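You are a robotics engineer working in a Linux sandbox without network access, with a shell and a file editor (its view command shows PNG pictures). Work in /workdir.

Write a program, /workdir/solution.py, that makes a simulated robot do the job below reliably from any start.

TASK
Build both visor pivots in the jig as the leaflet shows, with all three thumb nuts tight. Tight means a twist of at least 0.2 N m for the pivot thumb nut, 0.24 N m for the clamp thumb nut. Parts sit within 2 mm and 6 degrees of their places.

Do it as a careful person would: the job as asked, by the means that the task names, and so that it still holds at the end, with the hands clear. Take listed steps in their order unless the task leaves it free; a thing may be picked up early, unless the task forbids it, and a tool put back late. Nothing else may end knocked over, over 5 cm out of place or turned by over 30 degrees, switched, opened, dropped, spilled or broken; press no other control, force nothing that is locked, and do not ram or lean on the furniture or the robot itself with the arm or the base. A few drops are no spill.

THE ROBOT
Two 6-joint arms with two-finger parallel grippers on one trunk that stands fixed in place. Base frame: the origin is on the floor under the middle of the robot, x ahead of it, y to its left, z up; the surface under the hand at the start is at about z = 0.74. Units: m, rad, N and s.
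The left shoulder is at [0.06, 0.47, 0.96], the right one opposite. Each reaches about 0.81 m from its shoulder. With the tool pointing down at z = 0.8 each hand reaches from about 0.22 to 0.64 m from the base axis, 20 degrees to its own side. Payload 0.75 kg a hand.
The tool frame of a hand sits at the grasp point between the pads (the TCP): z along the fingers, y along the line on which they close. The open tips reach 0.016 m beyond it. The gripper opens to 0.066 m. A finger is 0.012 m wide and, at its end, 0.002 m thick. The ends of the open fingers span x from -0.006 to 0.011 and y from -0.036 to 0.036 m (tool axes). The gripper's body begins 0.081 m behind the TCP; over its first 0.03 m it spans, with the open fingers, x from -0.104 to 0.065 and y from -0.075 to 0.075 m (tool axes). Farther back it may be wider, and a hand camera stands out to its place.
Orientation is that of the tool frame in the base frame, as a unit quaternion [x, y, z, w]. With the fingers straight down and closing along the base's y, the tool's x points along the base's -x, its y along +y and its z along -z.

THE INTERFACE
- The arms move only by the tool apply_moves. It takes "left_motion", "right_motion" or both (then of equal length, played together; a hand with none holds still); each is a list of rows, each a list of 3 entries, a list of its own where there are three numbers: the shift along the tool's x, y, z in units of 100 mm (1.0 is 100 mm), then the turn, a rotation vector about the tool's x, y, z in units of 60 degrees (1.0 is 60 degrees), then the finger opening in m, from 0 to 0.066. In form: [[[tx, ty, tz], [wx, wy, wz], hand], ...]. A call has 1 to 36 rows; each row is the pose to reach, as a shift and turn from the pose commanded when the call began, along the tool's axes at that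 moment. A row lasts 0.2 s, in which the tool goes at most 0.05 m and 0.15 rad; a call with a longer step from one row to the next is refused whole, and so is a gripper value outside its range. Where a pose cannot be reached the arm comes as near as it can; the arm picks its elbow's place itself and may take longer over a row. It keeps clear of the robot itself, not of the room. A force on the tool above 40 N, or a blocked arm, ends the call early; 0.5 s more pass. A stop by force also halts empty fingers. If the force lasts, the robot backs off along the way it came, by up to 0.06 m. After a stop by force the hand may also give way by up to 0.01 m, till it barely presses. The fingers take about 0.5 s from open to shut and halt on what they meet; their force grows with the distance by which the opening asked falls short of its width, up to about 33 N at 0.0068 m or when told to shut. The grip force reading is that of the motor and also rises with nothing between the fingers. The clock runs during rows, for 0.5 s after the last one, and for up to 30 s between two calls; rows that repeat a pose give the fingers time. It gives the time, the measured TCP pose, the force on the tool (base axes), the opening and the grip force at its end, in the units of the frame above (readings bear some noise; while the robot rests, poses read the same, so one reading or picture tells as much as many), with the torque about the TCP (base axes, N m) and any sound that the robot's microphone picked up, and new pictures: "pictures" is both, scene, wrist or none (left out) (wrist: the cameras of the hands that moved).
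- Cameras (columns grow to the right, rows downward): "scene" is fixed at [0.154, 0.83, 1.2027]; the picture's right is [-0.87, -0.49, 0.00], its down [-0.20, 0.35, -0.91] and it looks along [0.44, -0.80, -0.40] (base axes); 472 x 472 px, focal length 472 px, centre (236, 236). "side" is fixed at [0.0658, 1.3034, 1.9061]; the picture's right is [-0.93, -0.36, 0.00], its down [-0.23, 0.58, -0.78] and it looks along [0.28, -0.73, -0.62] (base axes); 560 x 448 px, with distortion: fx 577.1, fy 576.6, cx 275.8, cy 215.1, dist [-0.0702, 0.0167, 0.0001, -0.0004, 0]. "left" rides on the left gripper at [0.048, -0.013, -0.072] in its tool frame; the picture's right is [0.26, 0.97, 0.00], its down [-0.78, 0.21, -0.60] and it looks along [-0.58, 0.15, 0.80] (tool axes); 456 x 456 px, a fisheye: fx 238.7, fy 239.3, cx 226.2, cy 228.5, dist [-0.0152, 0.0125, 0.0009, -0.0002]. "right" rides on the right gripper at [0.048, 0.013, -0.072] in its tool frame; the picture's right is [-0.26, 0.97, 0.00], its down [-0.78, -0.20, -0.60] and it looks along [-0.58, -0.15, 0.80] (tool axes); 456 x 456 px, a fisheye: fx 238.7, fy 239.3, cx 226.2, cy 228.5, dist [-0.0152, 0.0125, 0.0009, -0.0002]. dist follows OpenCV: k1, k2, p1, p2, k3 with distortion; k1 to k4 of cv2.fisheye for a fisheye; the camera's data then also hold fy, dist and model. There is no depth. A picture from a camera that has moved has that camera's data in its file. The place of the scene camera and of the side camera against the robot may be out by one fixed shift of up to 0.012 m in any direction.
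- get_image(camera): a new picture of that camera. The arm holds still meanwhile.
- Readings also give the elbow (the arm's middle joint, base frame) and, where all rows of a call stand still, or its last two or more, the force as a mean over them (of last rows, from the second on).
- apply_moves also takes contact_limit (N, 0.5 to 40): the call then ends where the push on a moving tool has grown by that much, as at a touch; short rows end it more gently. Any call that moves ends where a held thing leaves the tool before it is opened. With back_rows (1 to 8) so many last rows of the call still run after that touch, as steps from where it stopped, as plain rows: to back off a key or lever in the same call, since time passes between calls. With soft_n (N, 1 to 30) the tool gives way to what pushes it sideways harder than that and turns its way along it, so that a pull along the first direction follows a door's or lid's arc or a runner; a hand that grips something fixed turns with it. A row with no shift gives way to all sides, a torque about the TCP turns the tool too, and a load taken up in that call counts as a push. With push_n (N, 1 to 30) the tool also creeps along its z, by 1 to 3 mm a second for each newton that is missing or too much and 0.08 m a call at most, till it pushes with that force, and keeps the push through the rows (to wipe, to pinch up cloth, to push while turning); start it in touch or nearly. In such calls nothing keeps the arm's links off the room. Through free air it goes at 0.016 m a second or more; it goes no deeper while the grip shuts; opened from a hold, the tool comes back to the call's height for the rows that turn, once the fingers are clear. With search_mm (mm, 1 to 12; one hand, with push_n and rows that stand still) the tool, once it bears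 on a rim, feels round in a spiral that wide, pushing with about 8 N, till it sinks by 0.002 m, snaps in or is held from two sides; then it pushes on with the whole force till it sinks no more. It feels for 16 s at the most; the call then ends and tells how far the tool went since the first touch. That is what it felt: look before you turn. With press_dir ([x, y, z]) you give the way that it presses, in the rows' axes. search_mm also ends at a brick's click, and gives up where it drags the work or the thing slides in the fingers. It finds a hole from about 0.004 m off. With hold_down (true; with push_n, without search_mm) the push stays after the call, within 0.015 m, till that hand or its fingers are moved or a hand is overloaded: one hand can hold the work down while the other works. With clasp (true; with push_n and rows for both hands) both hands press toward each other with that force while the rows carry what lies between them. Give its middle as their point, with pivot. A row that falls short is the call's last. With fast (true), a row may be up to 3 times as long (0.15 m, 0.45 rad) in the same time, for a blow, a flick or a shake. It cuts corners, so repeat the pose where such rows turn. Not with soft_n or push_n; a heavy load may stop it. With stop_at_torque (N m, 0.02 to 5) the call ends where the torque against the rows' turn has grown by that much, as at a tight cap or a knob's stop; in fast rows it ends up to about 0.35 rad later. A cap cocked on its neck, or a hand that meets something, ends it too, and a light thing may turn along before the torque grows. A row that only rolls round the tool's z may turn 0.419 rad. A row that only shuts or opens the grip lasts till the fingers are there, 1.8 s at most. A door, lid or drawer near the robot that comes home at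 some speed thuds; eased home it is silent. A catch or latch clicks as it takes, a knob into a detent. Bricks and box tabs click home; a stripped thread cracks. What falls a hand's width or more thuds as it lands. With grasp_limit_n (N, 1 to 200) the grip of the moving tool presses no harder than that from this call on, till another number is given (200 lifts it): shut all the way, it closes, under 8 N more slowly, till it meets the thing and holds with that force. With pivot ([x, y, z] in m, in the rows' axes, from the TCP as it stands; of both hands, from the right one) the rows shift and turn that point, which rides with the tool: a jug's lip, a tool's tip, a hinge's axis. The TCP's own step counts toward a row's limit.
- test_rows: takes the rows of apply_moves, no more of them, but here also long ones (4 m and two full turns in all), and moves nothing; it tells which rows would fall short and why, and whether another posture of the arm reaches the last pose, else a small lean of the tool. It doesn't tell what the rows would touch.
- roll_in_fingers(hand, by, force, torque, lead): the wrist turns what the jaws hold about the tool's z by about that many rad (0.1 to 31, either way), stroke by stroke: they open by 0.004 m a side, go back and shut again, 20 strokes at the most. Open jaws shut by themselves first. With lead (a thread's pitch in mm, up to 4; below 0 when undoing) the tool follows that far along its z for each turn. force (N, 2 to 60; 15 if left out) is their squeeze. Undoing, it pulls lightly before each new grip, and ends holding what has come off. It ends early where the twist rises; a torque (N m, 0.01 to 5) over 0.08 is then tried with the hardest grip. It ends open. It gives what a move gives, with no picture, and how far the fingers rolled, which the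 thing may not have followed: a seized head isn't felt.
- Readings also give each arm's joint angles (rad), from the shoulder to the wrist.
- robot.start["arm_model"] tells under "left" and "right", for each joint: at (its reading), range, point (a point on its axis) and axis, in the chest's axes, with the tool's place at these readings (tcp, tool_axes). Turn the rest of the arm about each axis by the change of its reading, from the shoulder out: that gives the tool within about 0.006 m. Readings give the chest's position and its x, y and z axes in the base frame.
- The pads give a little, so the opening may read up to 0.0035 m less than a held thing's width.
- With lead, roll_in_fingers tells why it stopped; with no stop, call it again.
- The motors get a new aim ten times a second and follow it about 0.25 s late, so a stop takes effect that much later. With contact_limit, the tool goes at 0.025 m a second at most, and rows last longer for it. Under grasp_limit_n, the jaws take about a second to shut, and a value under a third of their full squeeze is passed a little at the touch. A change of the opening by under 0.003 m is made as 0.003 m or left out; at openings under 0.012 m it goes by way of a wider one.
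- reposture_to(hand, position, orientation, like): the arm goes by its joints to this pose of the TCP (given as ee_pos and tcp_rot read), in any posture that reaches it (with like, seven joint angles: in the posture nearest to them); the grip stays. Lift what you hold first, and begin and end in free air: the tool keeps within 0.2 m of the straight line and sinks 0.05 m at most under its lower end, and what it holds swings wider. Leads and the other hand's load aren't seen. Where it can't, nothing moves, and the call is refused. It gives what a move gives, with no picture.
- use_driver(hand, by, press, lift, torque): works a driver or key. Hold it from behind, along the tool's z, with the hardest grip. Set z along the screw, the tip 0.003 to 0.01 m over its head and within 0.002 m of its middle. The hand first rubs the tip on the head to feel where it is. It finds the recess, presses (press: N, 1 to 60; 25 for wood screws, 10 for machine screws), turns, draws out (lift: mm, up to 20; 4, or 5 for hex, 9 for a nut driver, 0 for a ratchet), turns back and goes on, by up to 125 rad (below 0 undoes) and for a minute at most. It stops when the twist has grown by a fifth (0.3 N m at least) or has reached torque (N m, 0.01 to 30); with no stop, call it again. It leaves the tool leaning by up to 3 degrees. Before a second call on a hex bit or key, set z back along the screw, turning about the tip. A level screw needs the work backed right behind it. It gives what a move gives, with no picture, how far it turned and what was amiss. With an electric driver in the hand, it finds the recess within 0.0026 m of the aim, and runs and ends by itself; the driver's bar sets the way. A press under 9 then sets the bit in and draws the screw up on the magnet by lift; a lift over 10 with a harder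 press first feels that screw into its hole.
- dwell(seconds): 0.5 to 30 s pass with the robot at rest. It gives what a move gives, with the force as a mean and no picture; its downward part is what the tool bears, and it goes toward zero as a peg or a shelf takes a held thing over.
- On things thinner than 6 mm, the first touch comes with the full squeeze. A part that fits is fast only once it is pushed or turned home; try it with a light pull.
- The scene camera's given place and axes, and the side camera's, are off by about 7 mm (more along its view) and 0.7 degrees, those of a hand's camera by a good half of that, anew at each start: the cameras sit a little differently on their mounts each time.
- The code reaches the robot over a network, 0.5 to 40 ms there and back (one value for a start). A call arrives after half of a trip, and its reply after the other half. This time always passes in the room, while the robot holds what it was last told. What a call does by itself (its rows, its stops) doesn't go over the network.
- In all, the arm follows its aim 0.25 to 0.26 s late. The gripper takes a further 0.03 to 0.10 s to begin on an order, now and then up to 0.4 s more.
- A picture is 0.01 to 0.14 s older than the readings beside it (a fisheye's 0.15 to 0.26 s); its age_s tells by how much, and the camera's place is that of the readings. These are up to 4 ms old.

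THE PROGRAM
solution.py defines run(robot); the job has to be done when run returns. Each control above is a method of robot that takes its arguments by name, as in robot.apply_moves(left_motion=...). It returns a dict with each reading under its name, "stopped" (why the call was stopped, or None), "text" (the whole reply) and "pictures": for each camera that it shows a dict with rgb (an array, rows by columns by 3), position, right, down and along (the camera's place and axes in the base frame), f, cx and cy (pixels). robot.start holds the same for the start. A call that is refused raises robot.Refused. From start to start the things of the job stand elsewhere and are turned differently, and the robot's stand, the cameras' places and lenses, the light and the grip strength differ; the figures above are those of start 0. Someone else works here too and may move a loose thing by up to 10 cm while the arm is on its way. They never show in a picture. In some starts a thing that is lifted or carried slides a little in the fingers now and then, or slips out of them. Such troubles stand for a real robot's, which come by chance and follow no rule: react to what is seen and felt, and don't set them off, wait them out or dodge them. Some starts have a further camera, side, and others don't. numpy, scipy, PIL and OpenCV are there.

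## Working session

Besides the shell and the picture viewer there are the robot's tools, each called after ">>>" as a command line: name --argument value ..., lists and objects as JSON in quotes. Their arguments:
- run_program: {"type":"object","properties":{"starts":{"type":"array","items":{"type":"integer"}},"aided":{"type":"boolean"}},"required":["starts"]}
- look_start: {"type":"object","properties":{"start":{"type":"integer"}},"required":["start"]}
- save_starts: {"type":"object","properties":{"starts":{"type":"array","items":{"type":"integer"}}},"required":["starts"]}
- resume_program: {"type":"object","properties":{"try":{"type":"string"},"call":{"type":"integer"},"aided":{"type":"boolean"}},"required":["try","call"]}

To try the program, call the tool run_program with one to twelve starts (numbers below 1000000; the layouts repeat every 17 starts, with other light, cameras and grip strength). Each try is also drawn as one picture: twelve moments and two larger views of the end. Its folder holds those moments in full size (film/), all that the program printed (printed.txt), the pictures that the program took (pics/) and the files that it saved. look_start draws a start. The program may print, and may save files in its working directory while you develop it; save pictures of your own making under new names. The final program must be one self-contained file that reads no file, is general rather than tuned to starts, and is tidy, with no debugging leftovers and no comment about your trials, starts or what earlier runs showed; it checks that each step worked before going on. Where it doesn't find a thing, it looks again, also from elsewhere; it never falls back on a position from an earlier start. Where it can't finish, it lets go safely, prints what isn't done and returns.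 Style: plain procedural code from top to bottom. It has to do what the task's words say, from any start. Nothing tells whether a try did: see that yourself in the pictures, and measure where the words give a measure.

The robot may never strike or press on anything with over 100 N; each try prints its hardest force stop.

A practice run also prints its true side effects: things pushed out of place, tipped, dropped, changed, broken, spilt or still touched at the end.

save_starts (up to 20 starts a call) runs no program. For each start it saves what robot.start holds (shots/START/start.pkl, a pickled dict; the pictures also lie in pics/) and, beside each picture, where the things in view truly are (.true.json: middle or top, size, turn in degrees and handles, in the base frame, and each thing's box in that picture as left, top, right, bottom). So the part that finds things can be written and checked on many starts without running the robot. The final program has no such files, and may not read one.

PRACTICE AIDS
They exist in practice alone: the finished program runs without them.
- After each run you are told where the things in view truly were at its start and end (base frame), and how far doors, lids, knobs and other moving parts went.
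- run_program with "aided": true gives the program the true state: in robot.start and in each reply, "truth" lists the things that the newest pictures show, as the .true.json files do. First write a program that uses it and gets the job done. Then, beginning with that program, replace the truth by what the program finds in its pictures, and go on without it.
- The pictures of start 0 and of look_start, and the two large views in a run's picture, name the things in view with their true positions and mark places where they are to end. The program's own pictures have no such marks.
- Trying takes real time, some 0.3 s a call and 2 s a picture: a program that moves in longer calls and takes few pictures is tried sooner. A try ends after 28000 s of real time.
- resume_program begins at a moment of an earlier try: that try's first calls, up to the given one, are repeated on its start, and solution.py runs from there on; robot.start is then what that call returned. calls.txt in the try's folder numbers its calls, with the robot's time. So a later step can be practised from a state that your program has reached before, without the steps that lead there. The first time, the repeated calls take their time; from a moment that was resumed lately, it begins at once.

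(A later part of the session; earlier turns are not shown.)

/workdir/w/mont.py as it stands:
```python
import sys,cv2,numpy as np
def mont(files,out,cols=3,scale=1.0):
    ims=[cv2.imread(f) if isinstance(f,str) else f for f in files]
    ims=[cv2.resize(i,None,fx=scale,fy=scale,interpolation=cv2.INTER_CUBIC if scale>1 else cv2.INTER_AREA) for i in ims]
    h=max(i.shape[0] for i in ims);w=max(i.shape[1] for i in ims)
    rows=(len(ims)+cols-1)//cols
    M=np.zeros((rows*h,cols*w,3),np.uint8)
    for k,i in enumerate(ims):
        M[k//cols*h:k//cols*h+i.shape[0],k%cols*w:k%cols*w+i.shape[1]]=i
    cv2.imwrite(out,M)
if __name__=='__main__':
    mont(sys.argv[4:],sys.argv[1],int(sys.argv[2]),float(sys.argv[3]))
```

View /workdir/w/a.png

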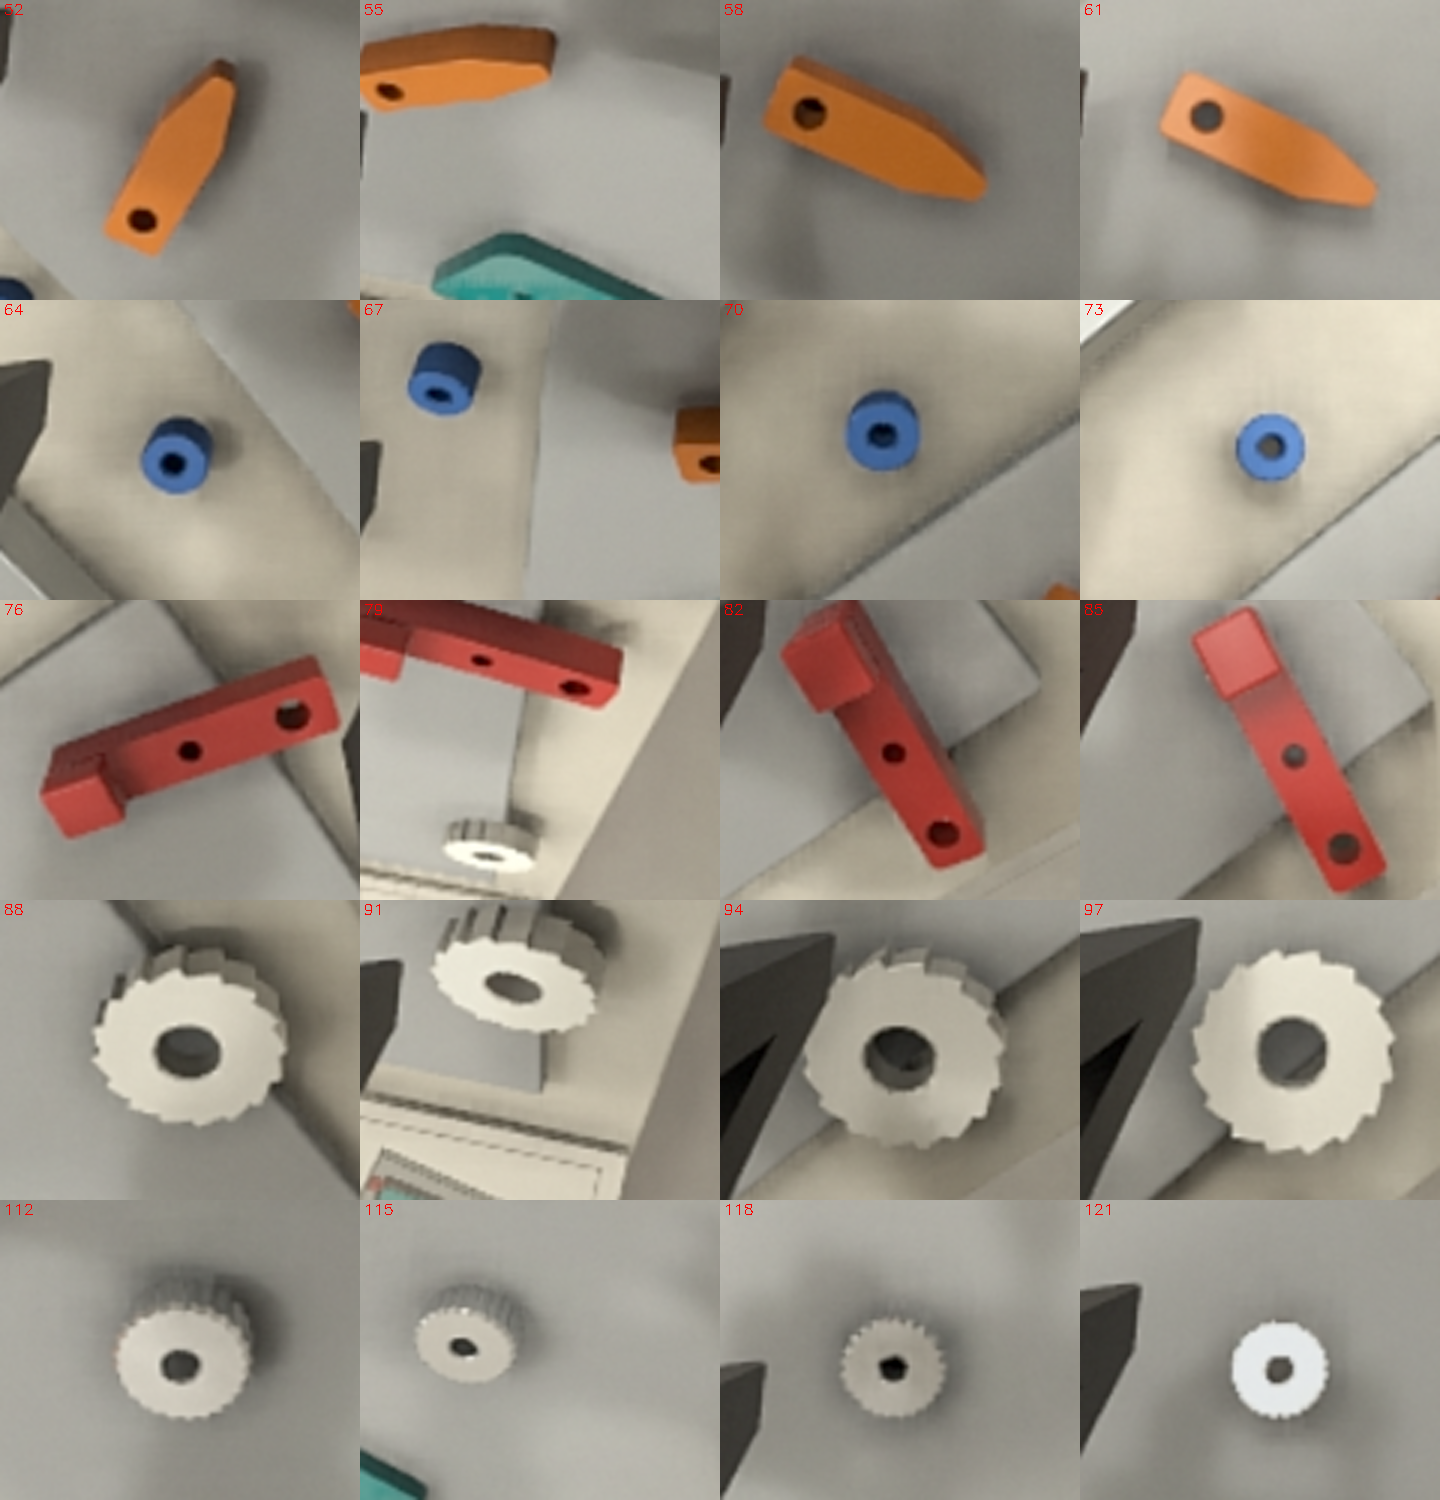

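```bash
cd /workdir; cat > w/edge0.py <<'E'
# development fitter with free dimensions (mm)
import numpy as np, cv2
from scipy.spatial.transform import Rotation as Rot
def Rv(v): return Rot.from_rotvec(v).as_matrix()
def circ(x,y,r,n=16):
    a=(np.arange(n)+.5)*2*np.pi/n; r=r/np.cos(np.pi/n)
    return np.c_[x+r*np.cos(a),y+r*np.sin(a)]
def rrect(x0,x1,y0,y1,r,n=4):
    P=[]
    for k,(x,y) in enumerate(((x1-r,y1-r),(x0+r,y1-r),(x0+r,y0+r),(x1-r,y0+r))):
        a=(k+np.arange(n+1)/n)*np.pi/2; P+=list(np.c_[x+r*np.cos(a),y+r*np.sin(a)])
    return np.array(P)
def pj(c,q):
    r=np.hypot(q[:,0],q[:,1]);th=np.arctan2(r,q[:,2]);k=c['dist'];t2=th*th
    s=th*(1+t2*(k[0]+t2*(k[1]+t2*(k[2]+t2*k[3]))))/np.maximum(r,1e-12)
    return np.c_[c['f']*q[:,0]*s+c['cx'],c['fy']*q[:,1]*s+c['cy']]
def samples(model,eye,ref=None):
    P=[];T=[];K=[];I=[]
    for i,((poly,z0,z1,tag),(rp,rz0,rz1,_)) in enumerate(zip(model,ref or model)):
        d=np.roll(poly,-1,0)-poly; rd=np.roll(rp,-1,0)-rp
        front=(rd[:,1]*(eye[0]-rp[:,0])-rd[:,0]*(eye[1]-rp[:,1]))>0
        for j in range(len(poly)):
            n=max(1,int(np.linalg.norm(rd[j])/1.5)); s=(np.arange(n)+.5)/n; xy=poly[j]+s[:,None]*d[j]; t=np.r_[d[j],0]
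            def add(p,t,k):
                P.append(p);T.append(np.tile(t/np.linalg.norm(t),(len(p),1)));K.append(np.full(len(p),k));I.append(np.full(len(p),i))
            if tag=='hole': add(np.c_[xy,np.full(n,z1)],-t,2);continue
            add(np.c_[xy,np.full(n,z1)],t,1 if front[j] else 0)
            if front[j]: add(np.c_[xy,np.full(n,z0)],t,3)
            if front[j]!=front[j-1]:
                m=max(1,int((rz1-rz0)/1.5)); zz=z0+(z1-z0)*(np.arange(m)+.5)/m
                add(np.c_[np.tile(poly[j],(m,1)),zz],np.array([0,0,-1. if front[j] else 1.]),4)
    return np.vstack(P),np.vstack(T),np.concatenate(K),np.concatenate(I)
def hidden(model,P,eye,skip=None,grow=0.0):
    hid=np.zeros(len(P),bool);D=eye-P
    for i,(poly,z0,z1,tag) in enumerate(model):
        if tag=='hole':continue
        d=np.roll(poly,-1,0)-poly;n=np.c_[d[:,1],-d[:,0],np.zeros(len(d))];n/=np.linalg.norm(n,axis=1)[:,None]
        o=np.r_[(n[:,:2]*poly).sum(1)+grow,z1-0.05,-z0+0.05];n=np.r_[n,[[0,0,1],[0,0,-1]]]
        a=o-P@n.T;b=D@n.T;b[abs(b)<1e-9]=1e-9;t=a/b
        h=np.maximum(np.where(b<0,t,0).max(1),0)<np.minimum(np.where(b>0,t,1).min(1),1)-1e-4
        if skip is not None:h&=skip!=i
        hid|=h
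    return hid
def measure(pic,model,R,t,reach,use,ok=None):
    eye=-R.T@t;P,T,K,I=samples(model,eye)
    vis=~hidden(model,P,eye,I,0.5)&use(K,I)
    u=pj(pic,P@R.T+t);v=pj(pic,(P+T*.1)@R.T+t)-u;v/=np.linalg.norm(v,axis=1)[:,None];n=np.c_[-v[:,1],v[:,0]]
    s=np.arange(-reach-1,reach+1.01,.25)
    xy=(u[:,None]+s[None,:,None]*n[:,None]).astype(np.float32)
    if 'f32' not in pic: pic['f32']=cv2.GaussianBlur(pic['rgb'].astype(np.float32),(0,0),0.5)
    pr=cv2.remap(pic['f32'],xy[...,0],xy[...,1],cv2.INTER_CUBIC)
    g=np.linalg.norm(pr[:,4:]-pr[:,:-4],axis=2);s=s[2:-2]
    pk=np.zeros_like(g,bool);pk[:,1:-1]=(g[:,1:-1]>=g[:,2:])&(g[:,1:-1]>=g[:,:-2])
    sc=np.minimum(g,30+g*.1)*pk*np.exp(-(s/reach)**2)
    j=sc.argmax(1).clip(1,len(s)-2);r=np.arange(len(j));a,b,c=g[r,j-1],g[r,j],g[r,j+1]
    off=s[j]+.25*(.5*(a-c)/np.minimum(a-2*b+c,-1e-6)).clip(-1,1)
    w=vis*(sc[r,j]>2)*np.minimum(b/20,1)*(u.min(1)>5)*(u.max(1)<450)*(np.hypot(u[:,0]-228,u[:,1]-228)<235)
    if ok is not None: w=w*ok[u[:,1].clip(0,455).astype(int),u[:,0].clip(0,455).astype(int)]
    return P,n,u+n*off[:,None],w,K,I
def fit(pic,model,R,t,use,sched=(6,4,3,2,2,1.5,1.5),prior=(8,0.06),ok=None):
    R0,t0=R,t
    for reach in sched:
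        P,n,m,w,K,I=measure(pic,model,R,t,reach,use,ok)
        for it in range(4):
            q=P@R.T;u=pj(pic,q+t);e=((m-u)*n).sum(1)
            G=np.stack([((pj(pic,q+t+np.eye(3)[k]*.01)-u)*n).sum(1)/.01 for k in range(3)],1)
            J=np.c_[G,np.cross(q,G)];W=w/(1+(e/(reach*.3))**2)**2
            Pi=np.diag([1/prior[0]**2]*3+[1/prior[1]**2]*3)
            d=np.linalg.solve(J.T@(J*W[:,None])+Pi,J.T@(W*e)-Pi@np.r_[t-t0,Rot.from_matrix(R@R0.T).as_rotvec()])
            t=t+d[:3];R=Rv(d[3:])@R
    return R,t,(W.sum()/max((w>0).sum(),1),np.sqrt((W*e*e).sum()/W.sum()))
def draw(pic,model,R,t,s=3,pad=12,use=None,g=0.6):
    eye=-R.T@t;P,T,K,I=samples(model,eye);vis=~hidden(model,P,eye,I)
    if use: vis&=use(K,I)
    u=pj(pic,P[vis]@R.T+t);a=np.maximum(u.min(0)-pad,0).astype(int);b=np.minimum(u.max(0)+pad,455).astype(int)
    im=cv2.resize(pic['rgb'][a[1]:b[1],a[0]:b[0],::-1],None,fx=s,fy=s,interpolation=cv2.INTER_CUBIC);im=((im/255.)**g*255).astype(np.uint8)
    for p in (u-a+.5)*s-.5: cv2.circle(im,(int(round(p[0])),int(round(p[1]))),1 if s>2 else 0,(0,0,255),-1)
    return im
def cam_obj(pic,pos,yaw):
    Rc=np.array([pic['right'],pic['down'],pic['along']]);Rc=Rot.from_matrix(Rc).as_matrix()
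    return Rc@Rv([0,0,yaw]),Rc@(np.array(pos)-pic['position'])*1e3
def refine(views,make,par,free,use,rounds=4,verbose=True):
    from scipy.optimize import least_squares
    for rd in range(rounds):
        ref=make(par);H=np.zeros((len(free),)*2);gv=np.zeros(len(free))
        for v in views:
            v['R'],v['t'],v['q']=fit(v['pic'],ref,v['R'],v['t'],use,(2,1.5,1.5),(30,.3),v.get('ok'))
            R,t=v['R'],v['t'];P,n,m,w,K,I=measure(v['pic'],ref,R,t,2 if rd<2 else 1.5,use,v.get('ok'));eye=-R.T@t
            q=P@R.T;u=pj(v['pic'],q+t);e=((m-u)*n).sum(1);W=w/(1+(e/(.9 if rd<2 else .5))**2)**2
            G=np.stack([((pj(v['pic'],q+t+np.eye(3)[k]*.01)-u)*n).sum(1)/.01 for k in range(3)],1)
            A=np.c_[G,np.cross(q,G)];Gm=G@R
            B=np.stack([((samples(make({**par,f:par[f]+.01}),eye,ref)[0]-P)*Gm).sum(1)/.01 for f in free],1)
            AA=np.linalg.inv(A.T@(A*W[:,None])+np.diag([1e-4]*3+[10]*3));AB=A.T@(B*W[:,None])
            H+=B.T@(B*W[:,None])-AB.T@AA@AB;gv+=B.T@(W*e)-AB.T@AA@(A.T@(W*e))
        d=np.linalg.solve(H+np.eye(len(free))*1.0,gv)
        for f,x in zip(free,d):par[f]+=x
    if verbose: print(' '.join('%s=%.2f'%(f,par[f]) for f in free));print('q',np.round(np.mean([v['q'] for v in views],0),2))
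    return par
E
cat > w/dims1.py <<'E'
import sys;sys.path.insert(0,'w')
from edge0 import *
from mont import mont
import pickle
par=dict(x0=-24,x1=60,y0=-27.5,y1=27.5,rc=8,h=8,xt=-44,ty0=-10,ty1=10,ht=8,rt=3,sx=0,sy=0,rs=3,hs=37,rsh=6,hsh=16.5,
 H1x=-17.3,H1y=-21.5,H1r=3,H2x=45.7,H2y=2,H2r=3,CPx=-17.3,CPy=21.5,CPr=3.3,CPh=16.8,Ax=31,Ay=-16.5,Ar=3,Ah=15.5,Bx=51.5,By=-16.5,Br=2,Bh=15.5,Cx=33,Cy=2,Cr=2,Ch=15.5,Dx=48.7,Dy=16.3,Dr=2.5,Dh=15,Ex=57,Ey=0,Er=2,Eh=23.5,Pr=3,Ph=16.8,wx0=24,wx1=36,wy0=24.5,wy1=26.5,wh=13)
def make(p):
    m=[(rrect(p['x0'],p['x1'],p['y0'],p['y1'],p['rc']),0,p['h'],'body'),(rrect(p['xt'],-15,p['ty0'],p['ty1'],p['rt'],2),0,p['ht'],'body'),
       (circ(p['sx'],p['sy'],p['rsh']),8,p['hsh'],'m'),(circ(p['sx'],p['sy'],p['rs']),16.5,p['hs'],'m')]
    for n in('CP','A','B','C','D'):m.append((circ(p[n+'x'],p[n+'y'],p[n+'r']),8,p[n+'h'],'m'))
    m+=[(circ(p['Ex'],p['Ey'],p['Pr']),8,p['Ph'],'m'),(circ(p['Ex'],p['Ey'],p['Er']),16.8,p['Eh'],'m')]
    m.append((rrect(p['wx0'],p['wx1'],p['wy0'],p['wy1'],.1,1),8,p['wh'],'m'))
    for n in('H1','H2'):m.append((circ(p[n+'x'],p[n+'y'],p[n+'r']),0,p['h'],'hole'))
    return m
if __name__=='__main__':
  V=[]
  for run,c,yaw in(('004_start16',(0.34,0.279),-103),('004_start6',(0.418,0.337),176)):
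    L=pickle.load(open(f'runs/{run}/log.pkl','rb'));a=np.radians(yaw)
    for i,e in enumerate(L):
        if e['tag']!='plate':continue
        pic=e['r']['pictures']['left'];R,t=cam_obj(pic,[c[0]-.008*np.cos(a),c[1]-.008*np.sin(a),.748],a)
        best=None
        for dx in(-10,0,10):
          for dy in(-10,0,10):
            r=fit(pic,make(par),R,t+[dx,dy,0],lambda K,I:(I<2)&(K!=1),(12,8,6,4,3,2))
            if best is None or r[2][0]>best[2][0]:best=r
        R,t,q=fit(pic,make(par),best[0],best[1],lambda K,I:K>=0,(3,2,2,1.5));print(i,np.round(q,2),end=';')
        V.append(dict(pic=pic,R=R,t=t,q=q,run=run,i=i))
  free=[k for k in par if k not in('x0','x1','y0')]
  par=refine([v for v in V if v['run']=='004_start16'],make,par,free,lambda K,I:K>=0,6)
  p2=refine([v for v in V if v['run']=='004_start6'],make,dict(par),free,lambda K,I:K>=0,4)
  pickle.dump((par,[{k:v[k] for k in v if k!='pic'} for v in V]),open('w/platefit.pkl','wb'))
  mont([draw(v['pic'],make(par),v['R'],v['t'],3,6) for v in V[0:16:3]],'w/a.png',3,1)
E
time python3 w/dims1.py
```

```text
4 [0.26 0.27];7 [0.25 0.3 ];10 [0.33 0.25];13 [0.31 0.25];16 [0.32 0.27];19 [0.35 0.24];22 [0.34 0.26];25 [0.24 0.26];28 [0.34 0.24];31 [0.25 0.27];34 [0.18 0.28];37 [0.3  0.28];40 [0.28 0.29];43 [0.31 0.26];46 [0.31 0.28];49 [0.29 0.28];4 [0.28 0.27];7 [0.25 0.29];10 [0.28 0.27];13 [0.29 0.27];16 [0.29 0.22];19 [0.26 0.27];22 [0.33 0.28];25 [0.3  0.27];28 [0.29 0.26];31 [0.28 0.29];34 [0.35 0.27];37 [0.37 0.28];40 [0.32 0.25];43 [0.29 0.23];46 [0.3  0.23];49 [0.26 0.24];y1=27.27 rc=8.13 h=7.89 xt=-43.58 ty0=-9.73 ty1=10.12 ht=7.59 rt=2.67 sx=-0.25 sy=-0.01 rs=2.98 hs=36.63 rsh=5.76 hsh=16.25 H1x=-17.36 H1y=-21.23 H1r=3.31 H2x=45.14 H2y=1.35 H2r=2.91 CPx=-17.06 CPy=21.37 CPr=3.47 CPh=16.34 Ax=30.48 Ay=-16.93 Ar=2.73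 Ah=15.25 Bx=51.12 By=-16.91 Br=1.81 Bh=15.36 Cx=32.85 Cy=1.67 Cr=2.02 Ch=15.20 Dx=48.63 Dy=16.06 Dr=2.48 Dh=15.02 Ex=56.72 Ey=-0.25 Er=2.00 Eh=23.24 Pr=2.76 Ph=16.57 wx0=23.71 wx1=36.29 wy0=24.49 wy1=26.20 wh=12.83
q [0.31 0.26]
y1=27.29 rc=8.68 h=7.54 xt=-43.49 ty0=-10.00 ty1=9.81 ht=7.46 rt=2.57 sx=-0.12 sy=-0.11 rs=3.01 hs=35.90 rsh=5.80 hsh=16.22 H1x=-17.12 H1y=-21.26 H1r=3.15 H2x=44.73 H2y=1.56 H2r=2.72 CPx=-17.14 CPy=21.14 CPr=3.35 CPh=17.17 Ax=30.32 Ay=-16.75 Ar=2.80 Ah=14.95 Bx=51.00 By=-16.60 Br=1.74 Bh=15.04 Cx=32.49 Cy=1.62 Cr=1.97 Ch=14.99 Dx=48.27 Dy=15.93 Dr=2.45 Dh=14.66 Ex=56.64 Ey=-0.27 Er=2.10 Eh=22.86 Pr=3.07 Ph=16.83 wx0=23.67 wx1=36.21 wy0=24.48 wy1=26.68 wh=11.88
q [0.32 0.25]
real	1m34.524s
user	1m50.153s
sys	0m0.315s
```

View /workdir/w/a.png

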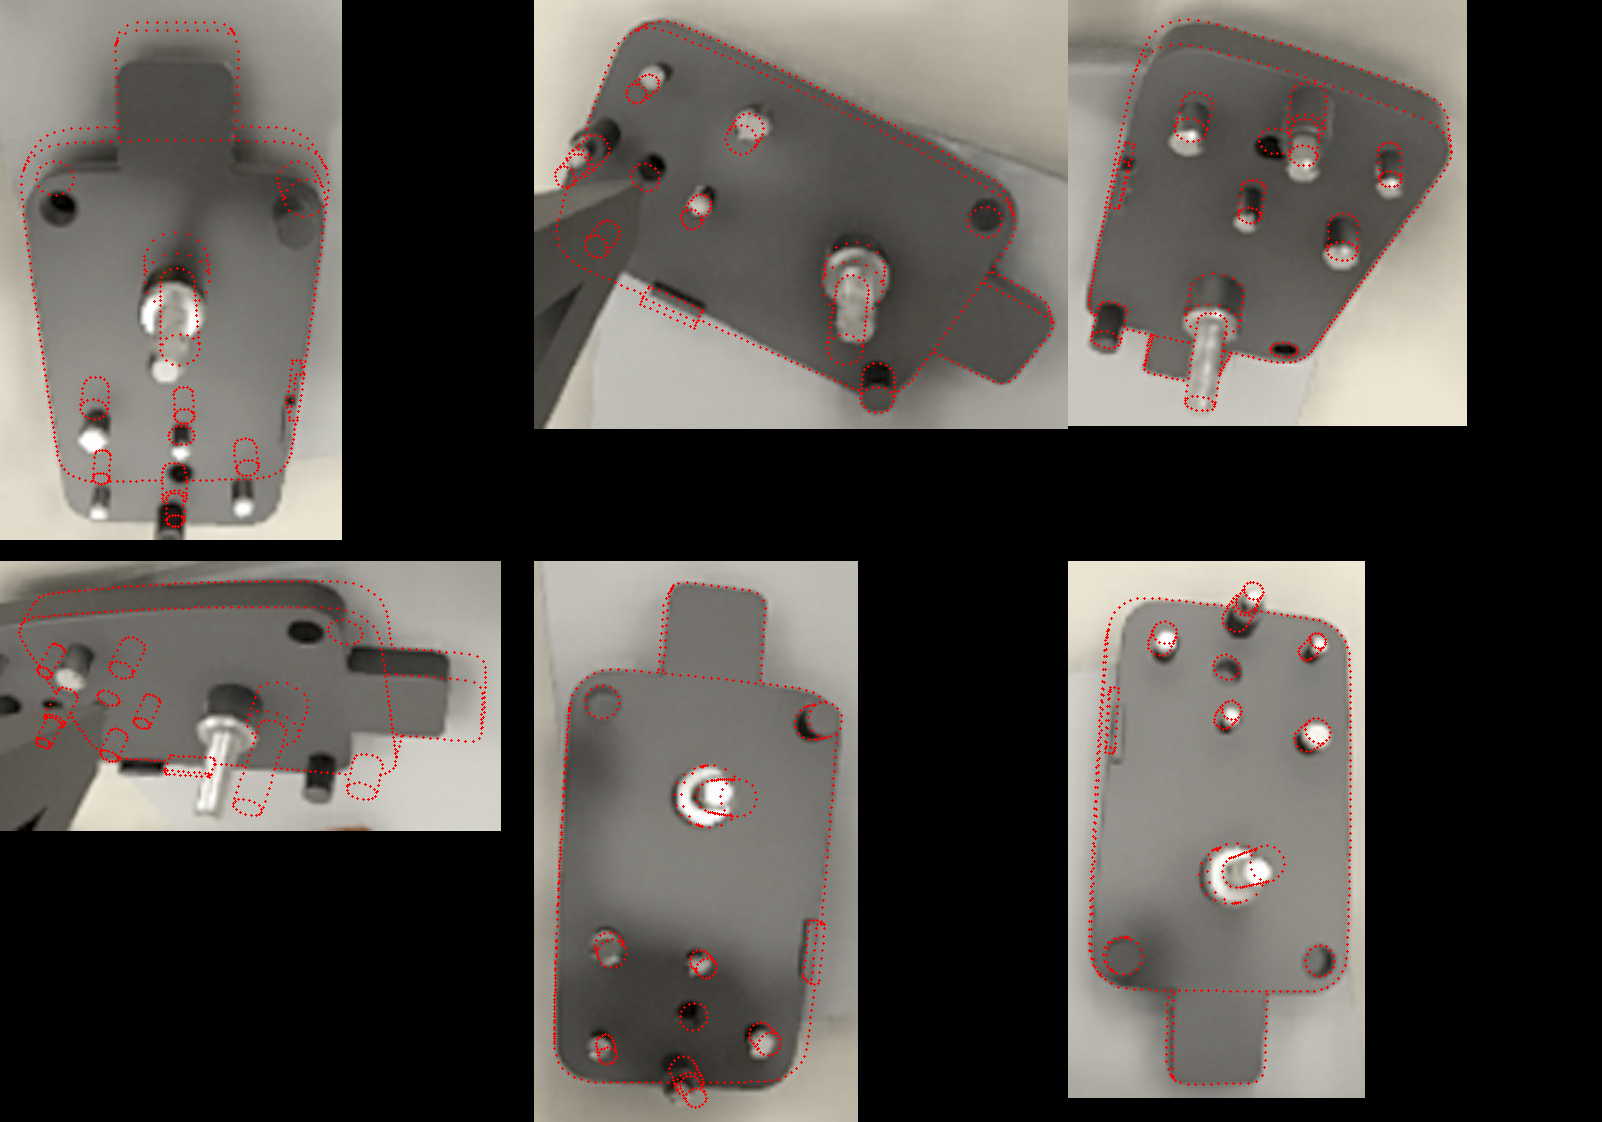

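```bash
cd /workdir; export OMP_NUM_THREADS=1 OPENBLAS_NUM_THREADS=1; python3 - <<'E'
s=open('w/edge0.py').read()
s=s.replace("""    vis=~hidden(model,P,eye,I,0.5)&use(K,I)
""","""    pol=use(K,I)*1;vis=~hidden(model,P,eye,I,0.5)&(pol!=0)
""")
s=s.replace("""    pk=np.zeros_like(g,bool)""","""    dl=(pr[:,4:]-pr[:,:-4]).sum(2);g=np.where((abs(pol)==2)[:,None]&(dl*pol[:,None]<0),0,g)
    pk=np.zeros_like(g,bool)""")
s=s.replace("sc=np.minimum(g,30+g*.1)*pk*np.exp(-(s/reach)**2)","sc=np.sqrt(g)*2*pk*np.exp(-.5*(s/reach)**2)")
s=s.replace("if use: vis&=use(K,I)","if use: vis&=use(K,I)!=0")
s+='''
def coarse(pic,model,R,t,use,chan,rng=30,yaws=(-.06,0,.06),scales=(.94,1,1.06)):
    g=cv2.GaussianBlur(chan.astype(np.float32),(0,0),1.5);gx=cv2.Sobel(g,-1,1,0)/8;gy=cv2.Sobel(g,-1,0,1)/8
    m=np.hypot(gx,gy);k=1/(m+np.percentile(m,90));gx=np.pad(gx*k,rng+1);gy=np.pad(gy*k,rng+1)
    eye=-R.T@t;P,T,K,I=samples(model,eye);pol=use(K,I);vis=~hidden(model,P,eye,I,0.5)&(abs(pol)==2);P,T,pol=P[vis],T[vis],pol[vis]/2
    c=P.mean(0);best=(-1e9,)
    for a in yaws:
      for sc in scales:
        R1=R@Rv([0,0,a]);cc=(R@c+t)*sc;t1=cc-R1@c
        u=pj(pic,P@R1.T+t1);v=pj(pic,(P+T*.1)@R1.T+t1)-u;v/=np.linalg.norm(v,axis=1)[:,None];n=np.c_[-v[:,1],v[:,0]]*pol[:,None]
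        S=np.zeros((2*rng+1,)*2,np.float32)
        for (x,y),nn in zip(np.round(u).astype(int),n):
            if 0<=x<456 and 0<=y<456:S+=nn[0]*gx[y+1:y+2*rng+2,x+1:x+2*rng+2]+nn[1]*gy[y+1:y+2*rng+2,x+1:x+2*rng+2]
        y,x=np.unravel_index(S.argmax(),S.shape)
        if S.max()>best[0]:best=(S.max(),R1,t1,cc,x-rng,y-rng)
    _,R1,t1,cc,dx,dy=best
    w=Rv(np.array([-dy,dx,0])/pic['f'])
    return w@R1,w@t1
'''
open('w/edge0.py','w').write(s)
s=open('w/dims1.py').read()
a=s.index("        best=None");b=s.index("        V.append")
s=s[:a]+"""        R,t=coarse(pic,make(par),R,t,use,np.log(pic['rgb'].mean(2)+20))
        R,t,q=fit(pic,make(par),R,t,use,(5,4,3,2,2,1.5));print(i,np.round(q,2),end=';')
"""+s[b:]
s=s.replace("lambda K,I:K>=0","use").replace("if __name__","use=lambda K,I:np.where(I<2,np.where(K==1,-2,2),1)\nif __name__")
open('w/dims1.py','w').write(s)
E
time python3 w/dims1.py
```

```text
4 [0.31 0.28];7 [0.31 0.28];10 [0.17 0.3 ];13 [0.25 0.27];16 [0.32 0.28];19 [0.32 0.28];22 [0.29 0.27];25 [0.37 0.25];28 [0.24 0.31];31 [0.2  0.28];34 [0.41 0.26];37 [0.4  0.26];40 [0.33 0.27];43 [0.32 0.28];46 [0.31 0.28];49 [0.26 0.28];4 [0.25 0.29];7 [0.31 0.26];10 [0.26 0.27];13 [0.28 0.28];16 [0.32 0.26];19 [0.28 0.27];22 [0.32 0.28];25 [0.31 0.27];28 [0.29 0.26];31 [0.28 0.28];34 [0.36 0.27];37 [0.36 0.28];40 [0.25 0.29];43 [0.27 0.29];46 [0.26 0.26];49 [0.28 0.28];y1=27.49 rc=7.34 h=7.94 xt=-44.14 ty0=-9.44 ty1=10.70 ht=7.77 rt=2.68 sx=0.10 sy=-0.04 rs=3.01 hs=36.94 rsh=5.89 hsh=16.99 H1x=-17.18 H1y=-21.11 H1r=3.44 H2x=45.41 H2y=1.13 H2r=3.06 CPx=-16.66 CPy=21.72 CPr=3.42 CPh=17.77 Ax=30.72 Ay=-16.87 Ar=2.87 Ah=15.69 Bx=51.21 By=-17.25 Br=1.82 Bh=15.53 Cx=33.05 Cy=1.47 Cr=1.82 Ch=15.56 Dx=48.72 Dy=15.46 Dr=2.38 Dh=15.31 Ex=56.96 Ey=-0.91 Er=1.93 Eh=23.64 Pr=3.17 Ph=17.63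 wx0=23.77 wx1=35.86 wy0=24.29 wy1=25.67 wh=12.68
q [0.36 0.26]
y1=26.91 rc=7.92 h=7.52 xt=-43.82 ty0=-9.41 ty1=10.61 ht=7.44 rt=2.90 sx=0.28 sy=-0.40 rs=2.98 hs=36.14 rsh=5.94 hsh=16.55 H1x=-17.37 H1y=-21.07 H1r=3.19 H2x=44.91 H2y=0.50 H2r=2.86 CPx=-16.28 CPy=21.35 CPr=3.32 CPh=17.55 Ax=30.20 Ay=-17.38 Ar=2.89 Ah=15.08 Bx=50.47 By=-17.86 Br=1.82 Bh=15.32 Cx=32.71 Cy=0.87 Cr=1.80 Ch=15.09 Dx=48.25 Dy=14.77 Dr=2.33 Dh=15.19 Ex=56.46 Ey=-1.73 Er=1.83 Eh=23.14 Pr=3.23 Ph=17.38 wx0=23.59 wx1=35.33 wy0=23.32 wy1=24.83 wh=11.90
q [0.36 0.25]
real	1m14.532s
user	1m13.644s
sys	0m0.257s
```

View /workdir/w/a.png

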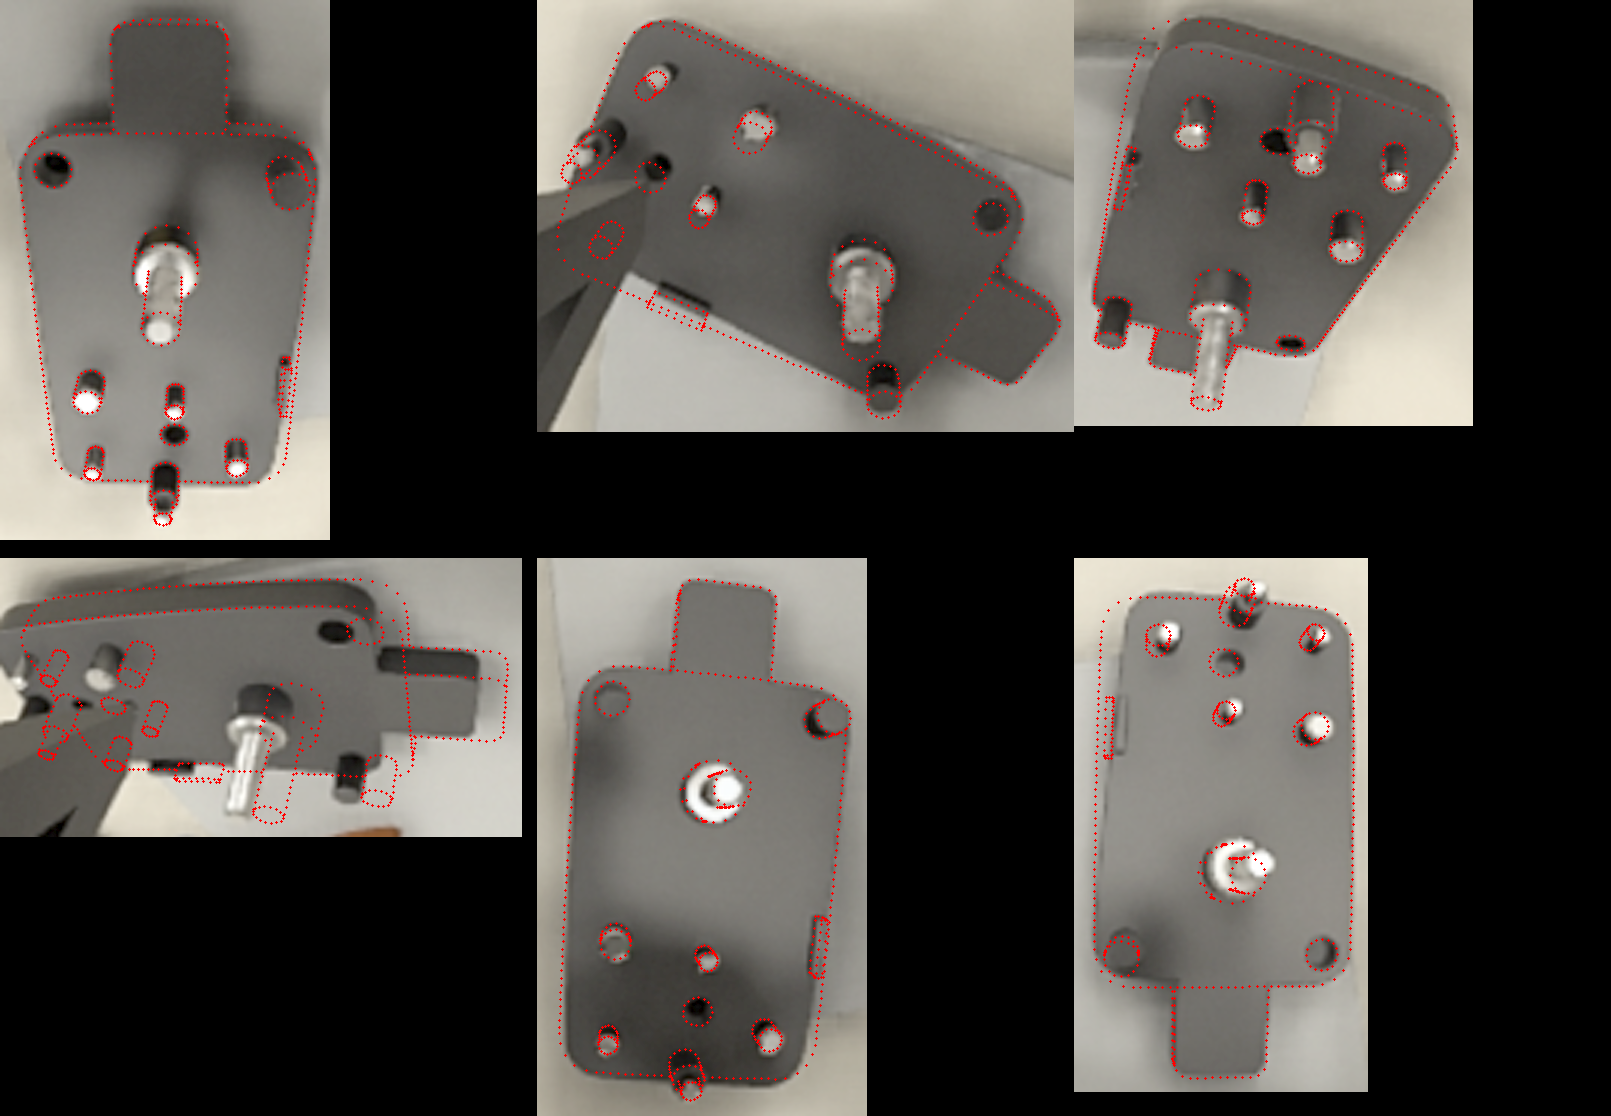

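```bash
cd /workdir; export OMP_NUM_THREADS=1 OPENBLAS_NUM_THREADS=1; cat >> w/edge0.py <<'E'
def rpoly(V,r,n=4):
    V=np.array(V,float);P=[]
    for i in range(len(V)):
        a=V[i]-V[i-1];b=V[(i+1)%len(V)]-V[i];a/=np.linalg.norm(a);b/=np.linalg.norm(b)
        a0=np.arctan2(-a[0],a[1]);da=np.arctan2(a[0]*b[1]-a[1]*b[0],a@b);rr=r[i] if np.ndim(r) else r
        c=V[i]-a*rr*np.tan(da/2)+rr*np.array([-a[1],a[0]]);an=a0+da*np.arange(n+1)/n
        P+=list(c+rr*np.c_[np.cos(an),np.sin(an)])
    return np.array(P)
E
python3 - <<'E'
s=open('w/dims1.py').read()
s=s.replace("rrect(p['x0'],p['x1'],p['y0'],p['y1'],p['rc'])","rpoly([(p['x0'],-p['w0']),(p['x1'],-p['w1']),(p['x1'],p['w1']),(p['x0'],p['w0'])],p['rc'])")
s=s.replace("y0=-27.5,y1=27.5","w0=28,w1=24").replace("('x0','x1','y0')","('x0','x1')").replace("wy0=24.5,wy1=26.5","wy0=23,wy1=25")
s=s.replace("(5,4,3,2,2,1.5))","(6,5,4,3,3,2,2,1.5),(12,.1))")
s=s.replace("R,t=coarse(pic,make(par),R,t,use,np.log(pic['rgb'].mean(2)+20))","R,t=coarse(pic,make(par),R,t,use,np.log(pic['rgb'].mean(2)+20)) if i not in(31,10,28) or run!='004_start16' else coarse(pic,make(par),R,t+[-10,0,0],use,np.log(pic['rgb'].mean(2)+20),12)")
s=s.replace("  free=","  V=[v for v in V if v['q'][0]>0.33]\n  free=")
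open('w/dims1.py','w').write(s)
E
time python3 w/dims1.py
```

```text
4 [0.29 0.3 ];7 [0.32 0.28];10 [0.33 0.27];13 [0.34 0.26];16 [0.38 0.24];19 [0.37 0.25];22 [0.34 0.27];25 [0.28 0.25];28 [0.13 0.29];31 [0.22 0.27];34 [0.4  0.26];37 [0.38 0.28];40 [0.33 0.27];43 [0.35 0.26];46 [0.32 0.28];49 [0.3  0.29];4 [0.28 0.26];7 [0.27 0.27];10 [0.3  0.27];13 [0.31 0.26];16 [0.28 0.27];19 [0.26 0.28];22 [0.33 0.27];25 [0.31 0.27];28 [0.35 0.26];31 [0.33 0.27];34 [0.32 0.28];37 [0.37 0.28];40 [0.33 0.23];43 [0.29 0.28];46 [0.26 0.29];49 [0.29 0.27];w0=27.90 w1=24.86 rc=8.03 h=7.74 xt=-44.05 ty0=-9.98 ty1=9.81 ht=7.76 rt=2.65 sx=-0.13 sy=-0.03 rs=2.96 hs=37.42 rsh=5.89 hsh=16.73 H1x=-17.17 H1y=-21.07 H1r=3.30 H2x=44.56 H2y=1.92 H2r=2.88 CPx=-17.09 CPy=20.99 CPr=3.41 CPh=17.56 Ax=30.32 Ay=-16.00 Ar=2.97 Ah=15.24 Bx=50.70 By=-16.19 Br=1.94 Bh=15.17 Cx=32.30 Cy=2.02 Cr=1.83 Ch=15.13 Dx=47.49 Dy=16.11 Dr=2.26 Dh=14.99 Ex=56.40 Ey=-0.03 Er=2.03 Eh=23.44 Pr=3.41 Ph=17.21 wx0=23.20 wx1=35.04 wy0=23.36 wy1=25.62 wh=11.57
q [0.49 0.22]
w0=27.96 w1=24.84 rc=7.98 h=7.39 xt=-44.17 ty0=-10.05 ty1=9.93 ht=7.29 rt=2.97 sx=-0.16 sy=0.09 rs=2.84 hs=37.13 rsh=5.92 hsh=16.45 H1x=-17.21 H1y=-21.11 H1r=3.16 H2x=44.33 H2y=1.90 H2r=2.74 CPx=-17.14 CPy=21.14 CPr=3.25 CPh=17.31 Ax=29.96 Ay=-16.15 Ar=2.88 Ah=15.04 Bx=50.38 By=-16.02 Br=1.94 Bh=15.34 Cx=32.12 Cy=1.89 Cr=1.73 Ch=14.86 Dx=47.09 Dy=16.05 Dr=2.31 Dh=15.33 Ex=55.74 Ey=0.01 Er=2.07 Eh=23.33 Pr=3.24 Ph=17.19 wx0=22.52 wx1=33.94 wy0=23.35 wy1=25.35 wh=11.46
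q [0.49 0.21]
real	0m31.156s
user	0m30.679s
sys	0m0.182s
```

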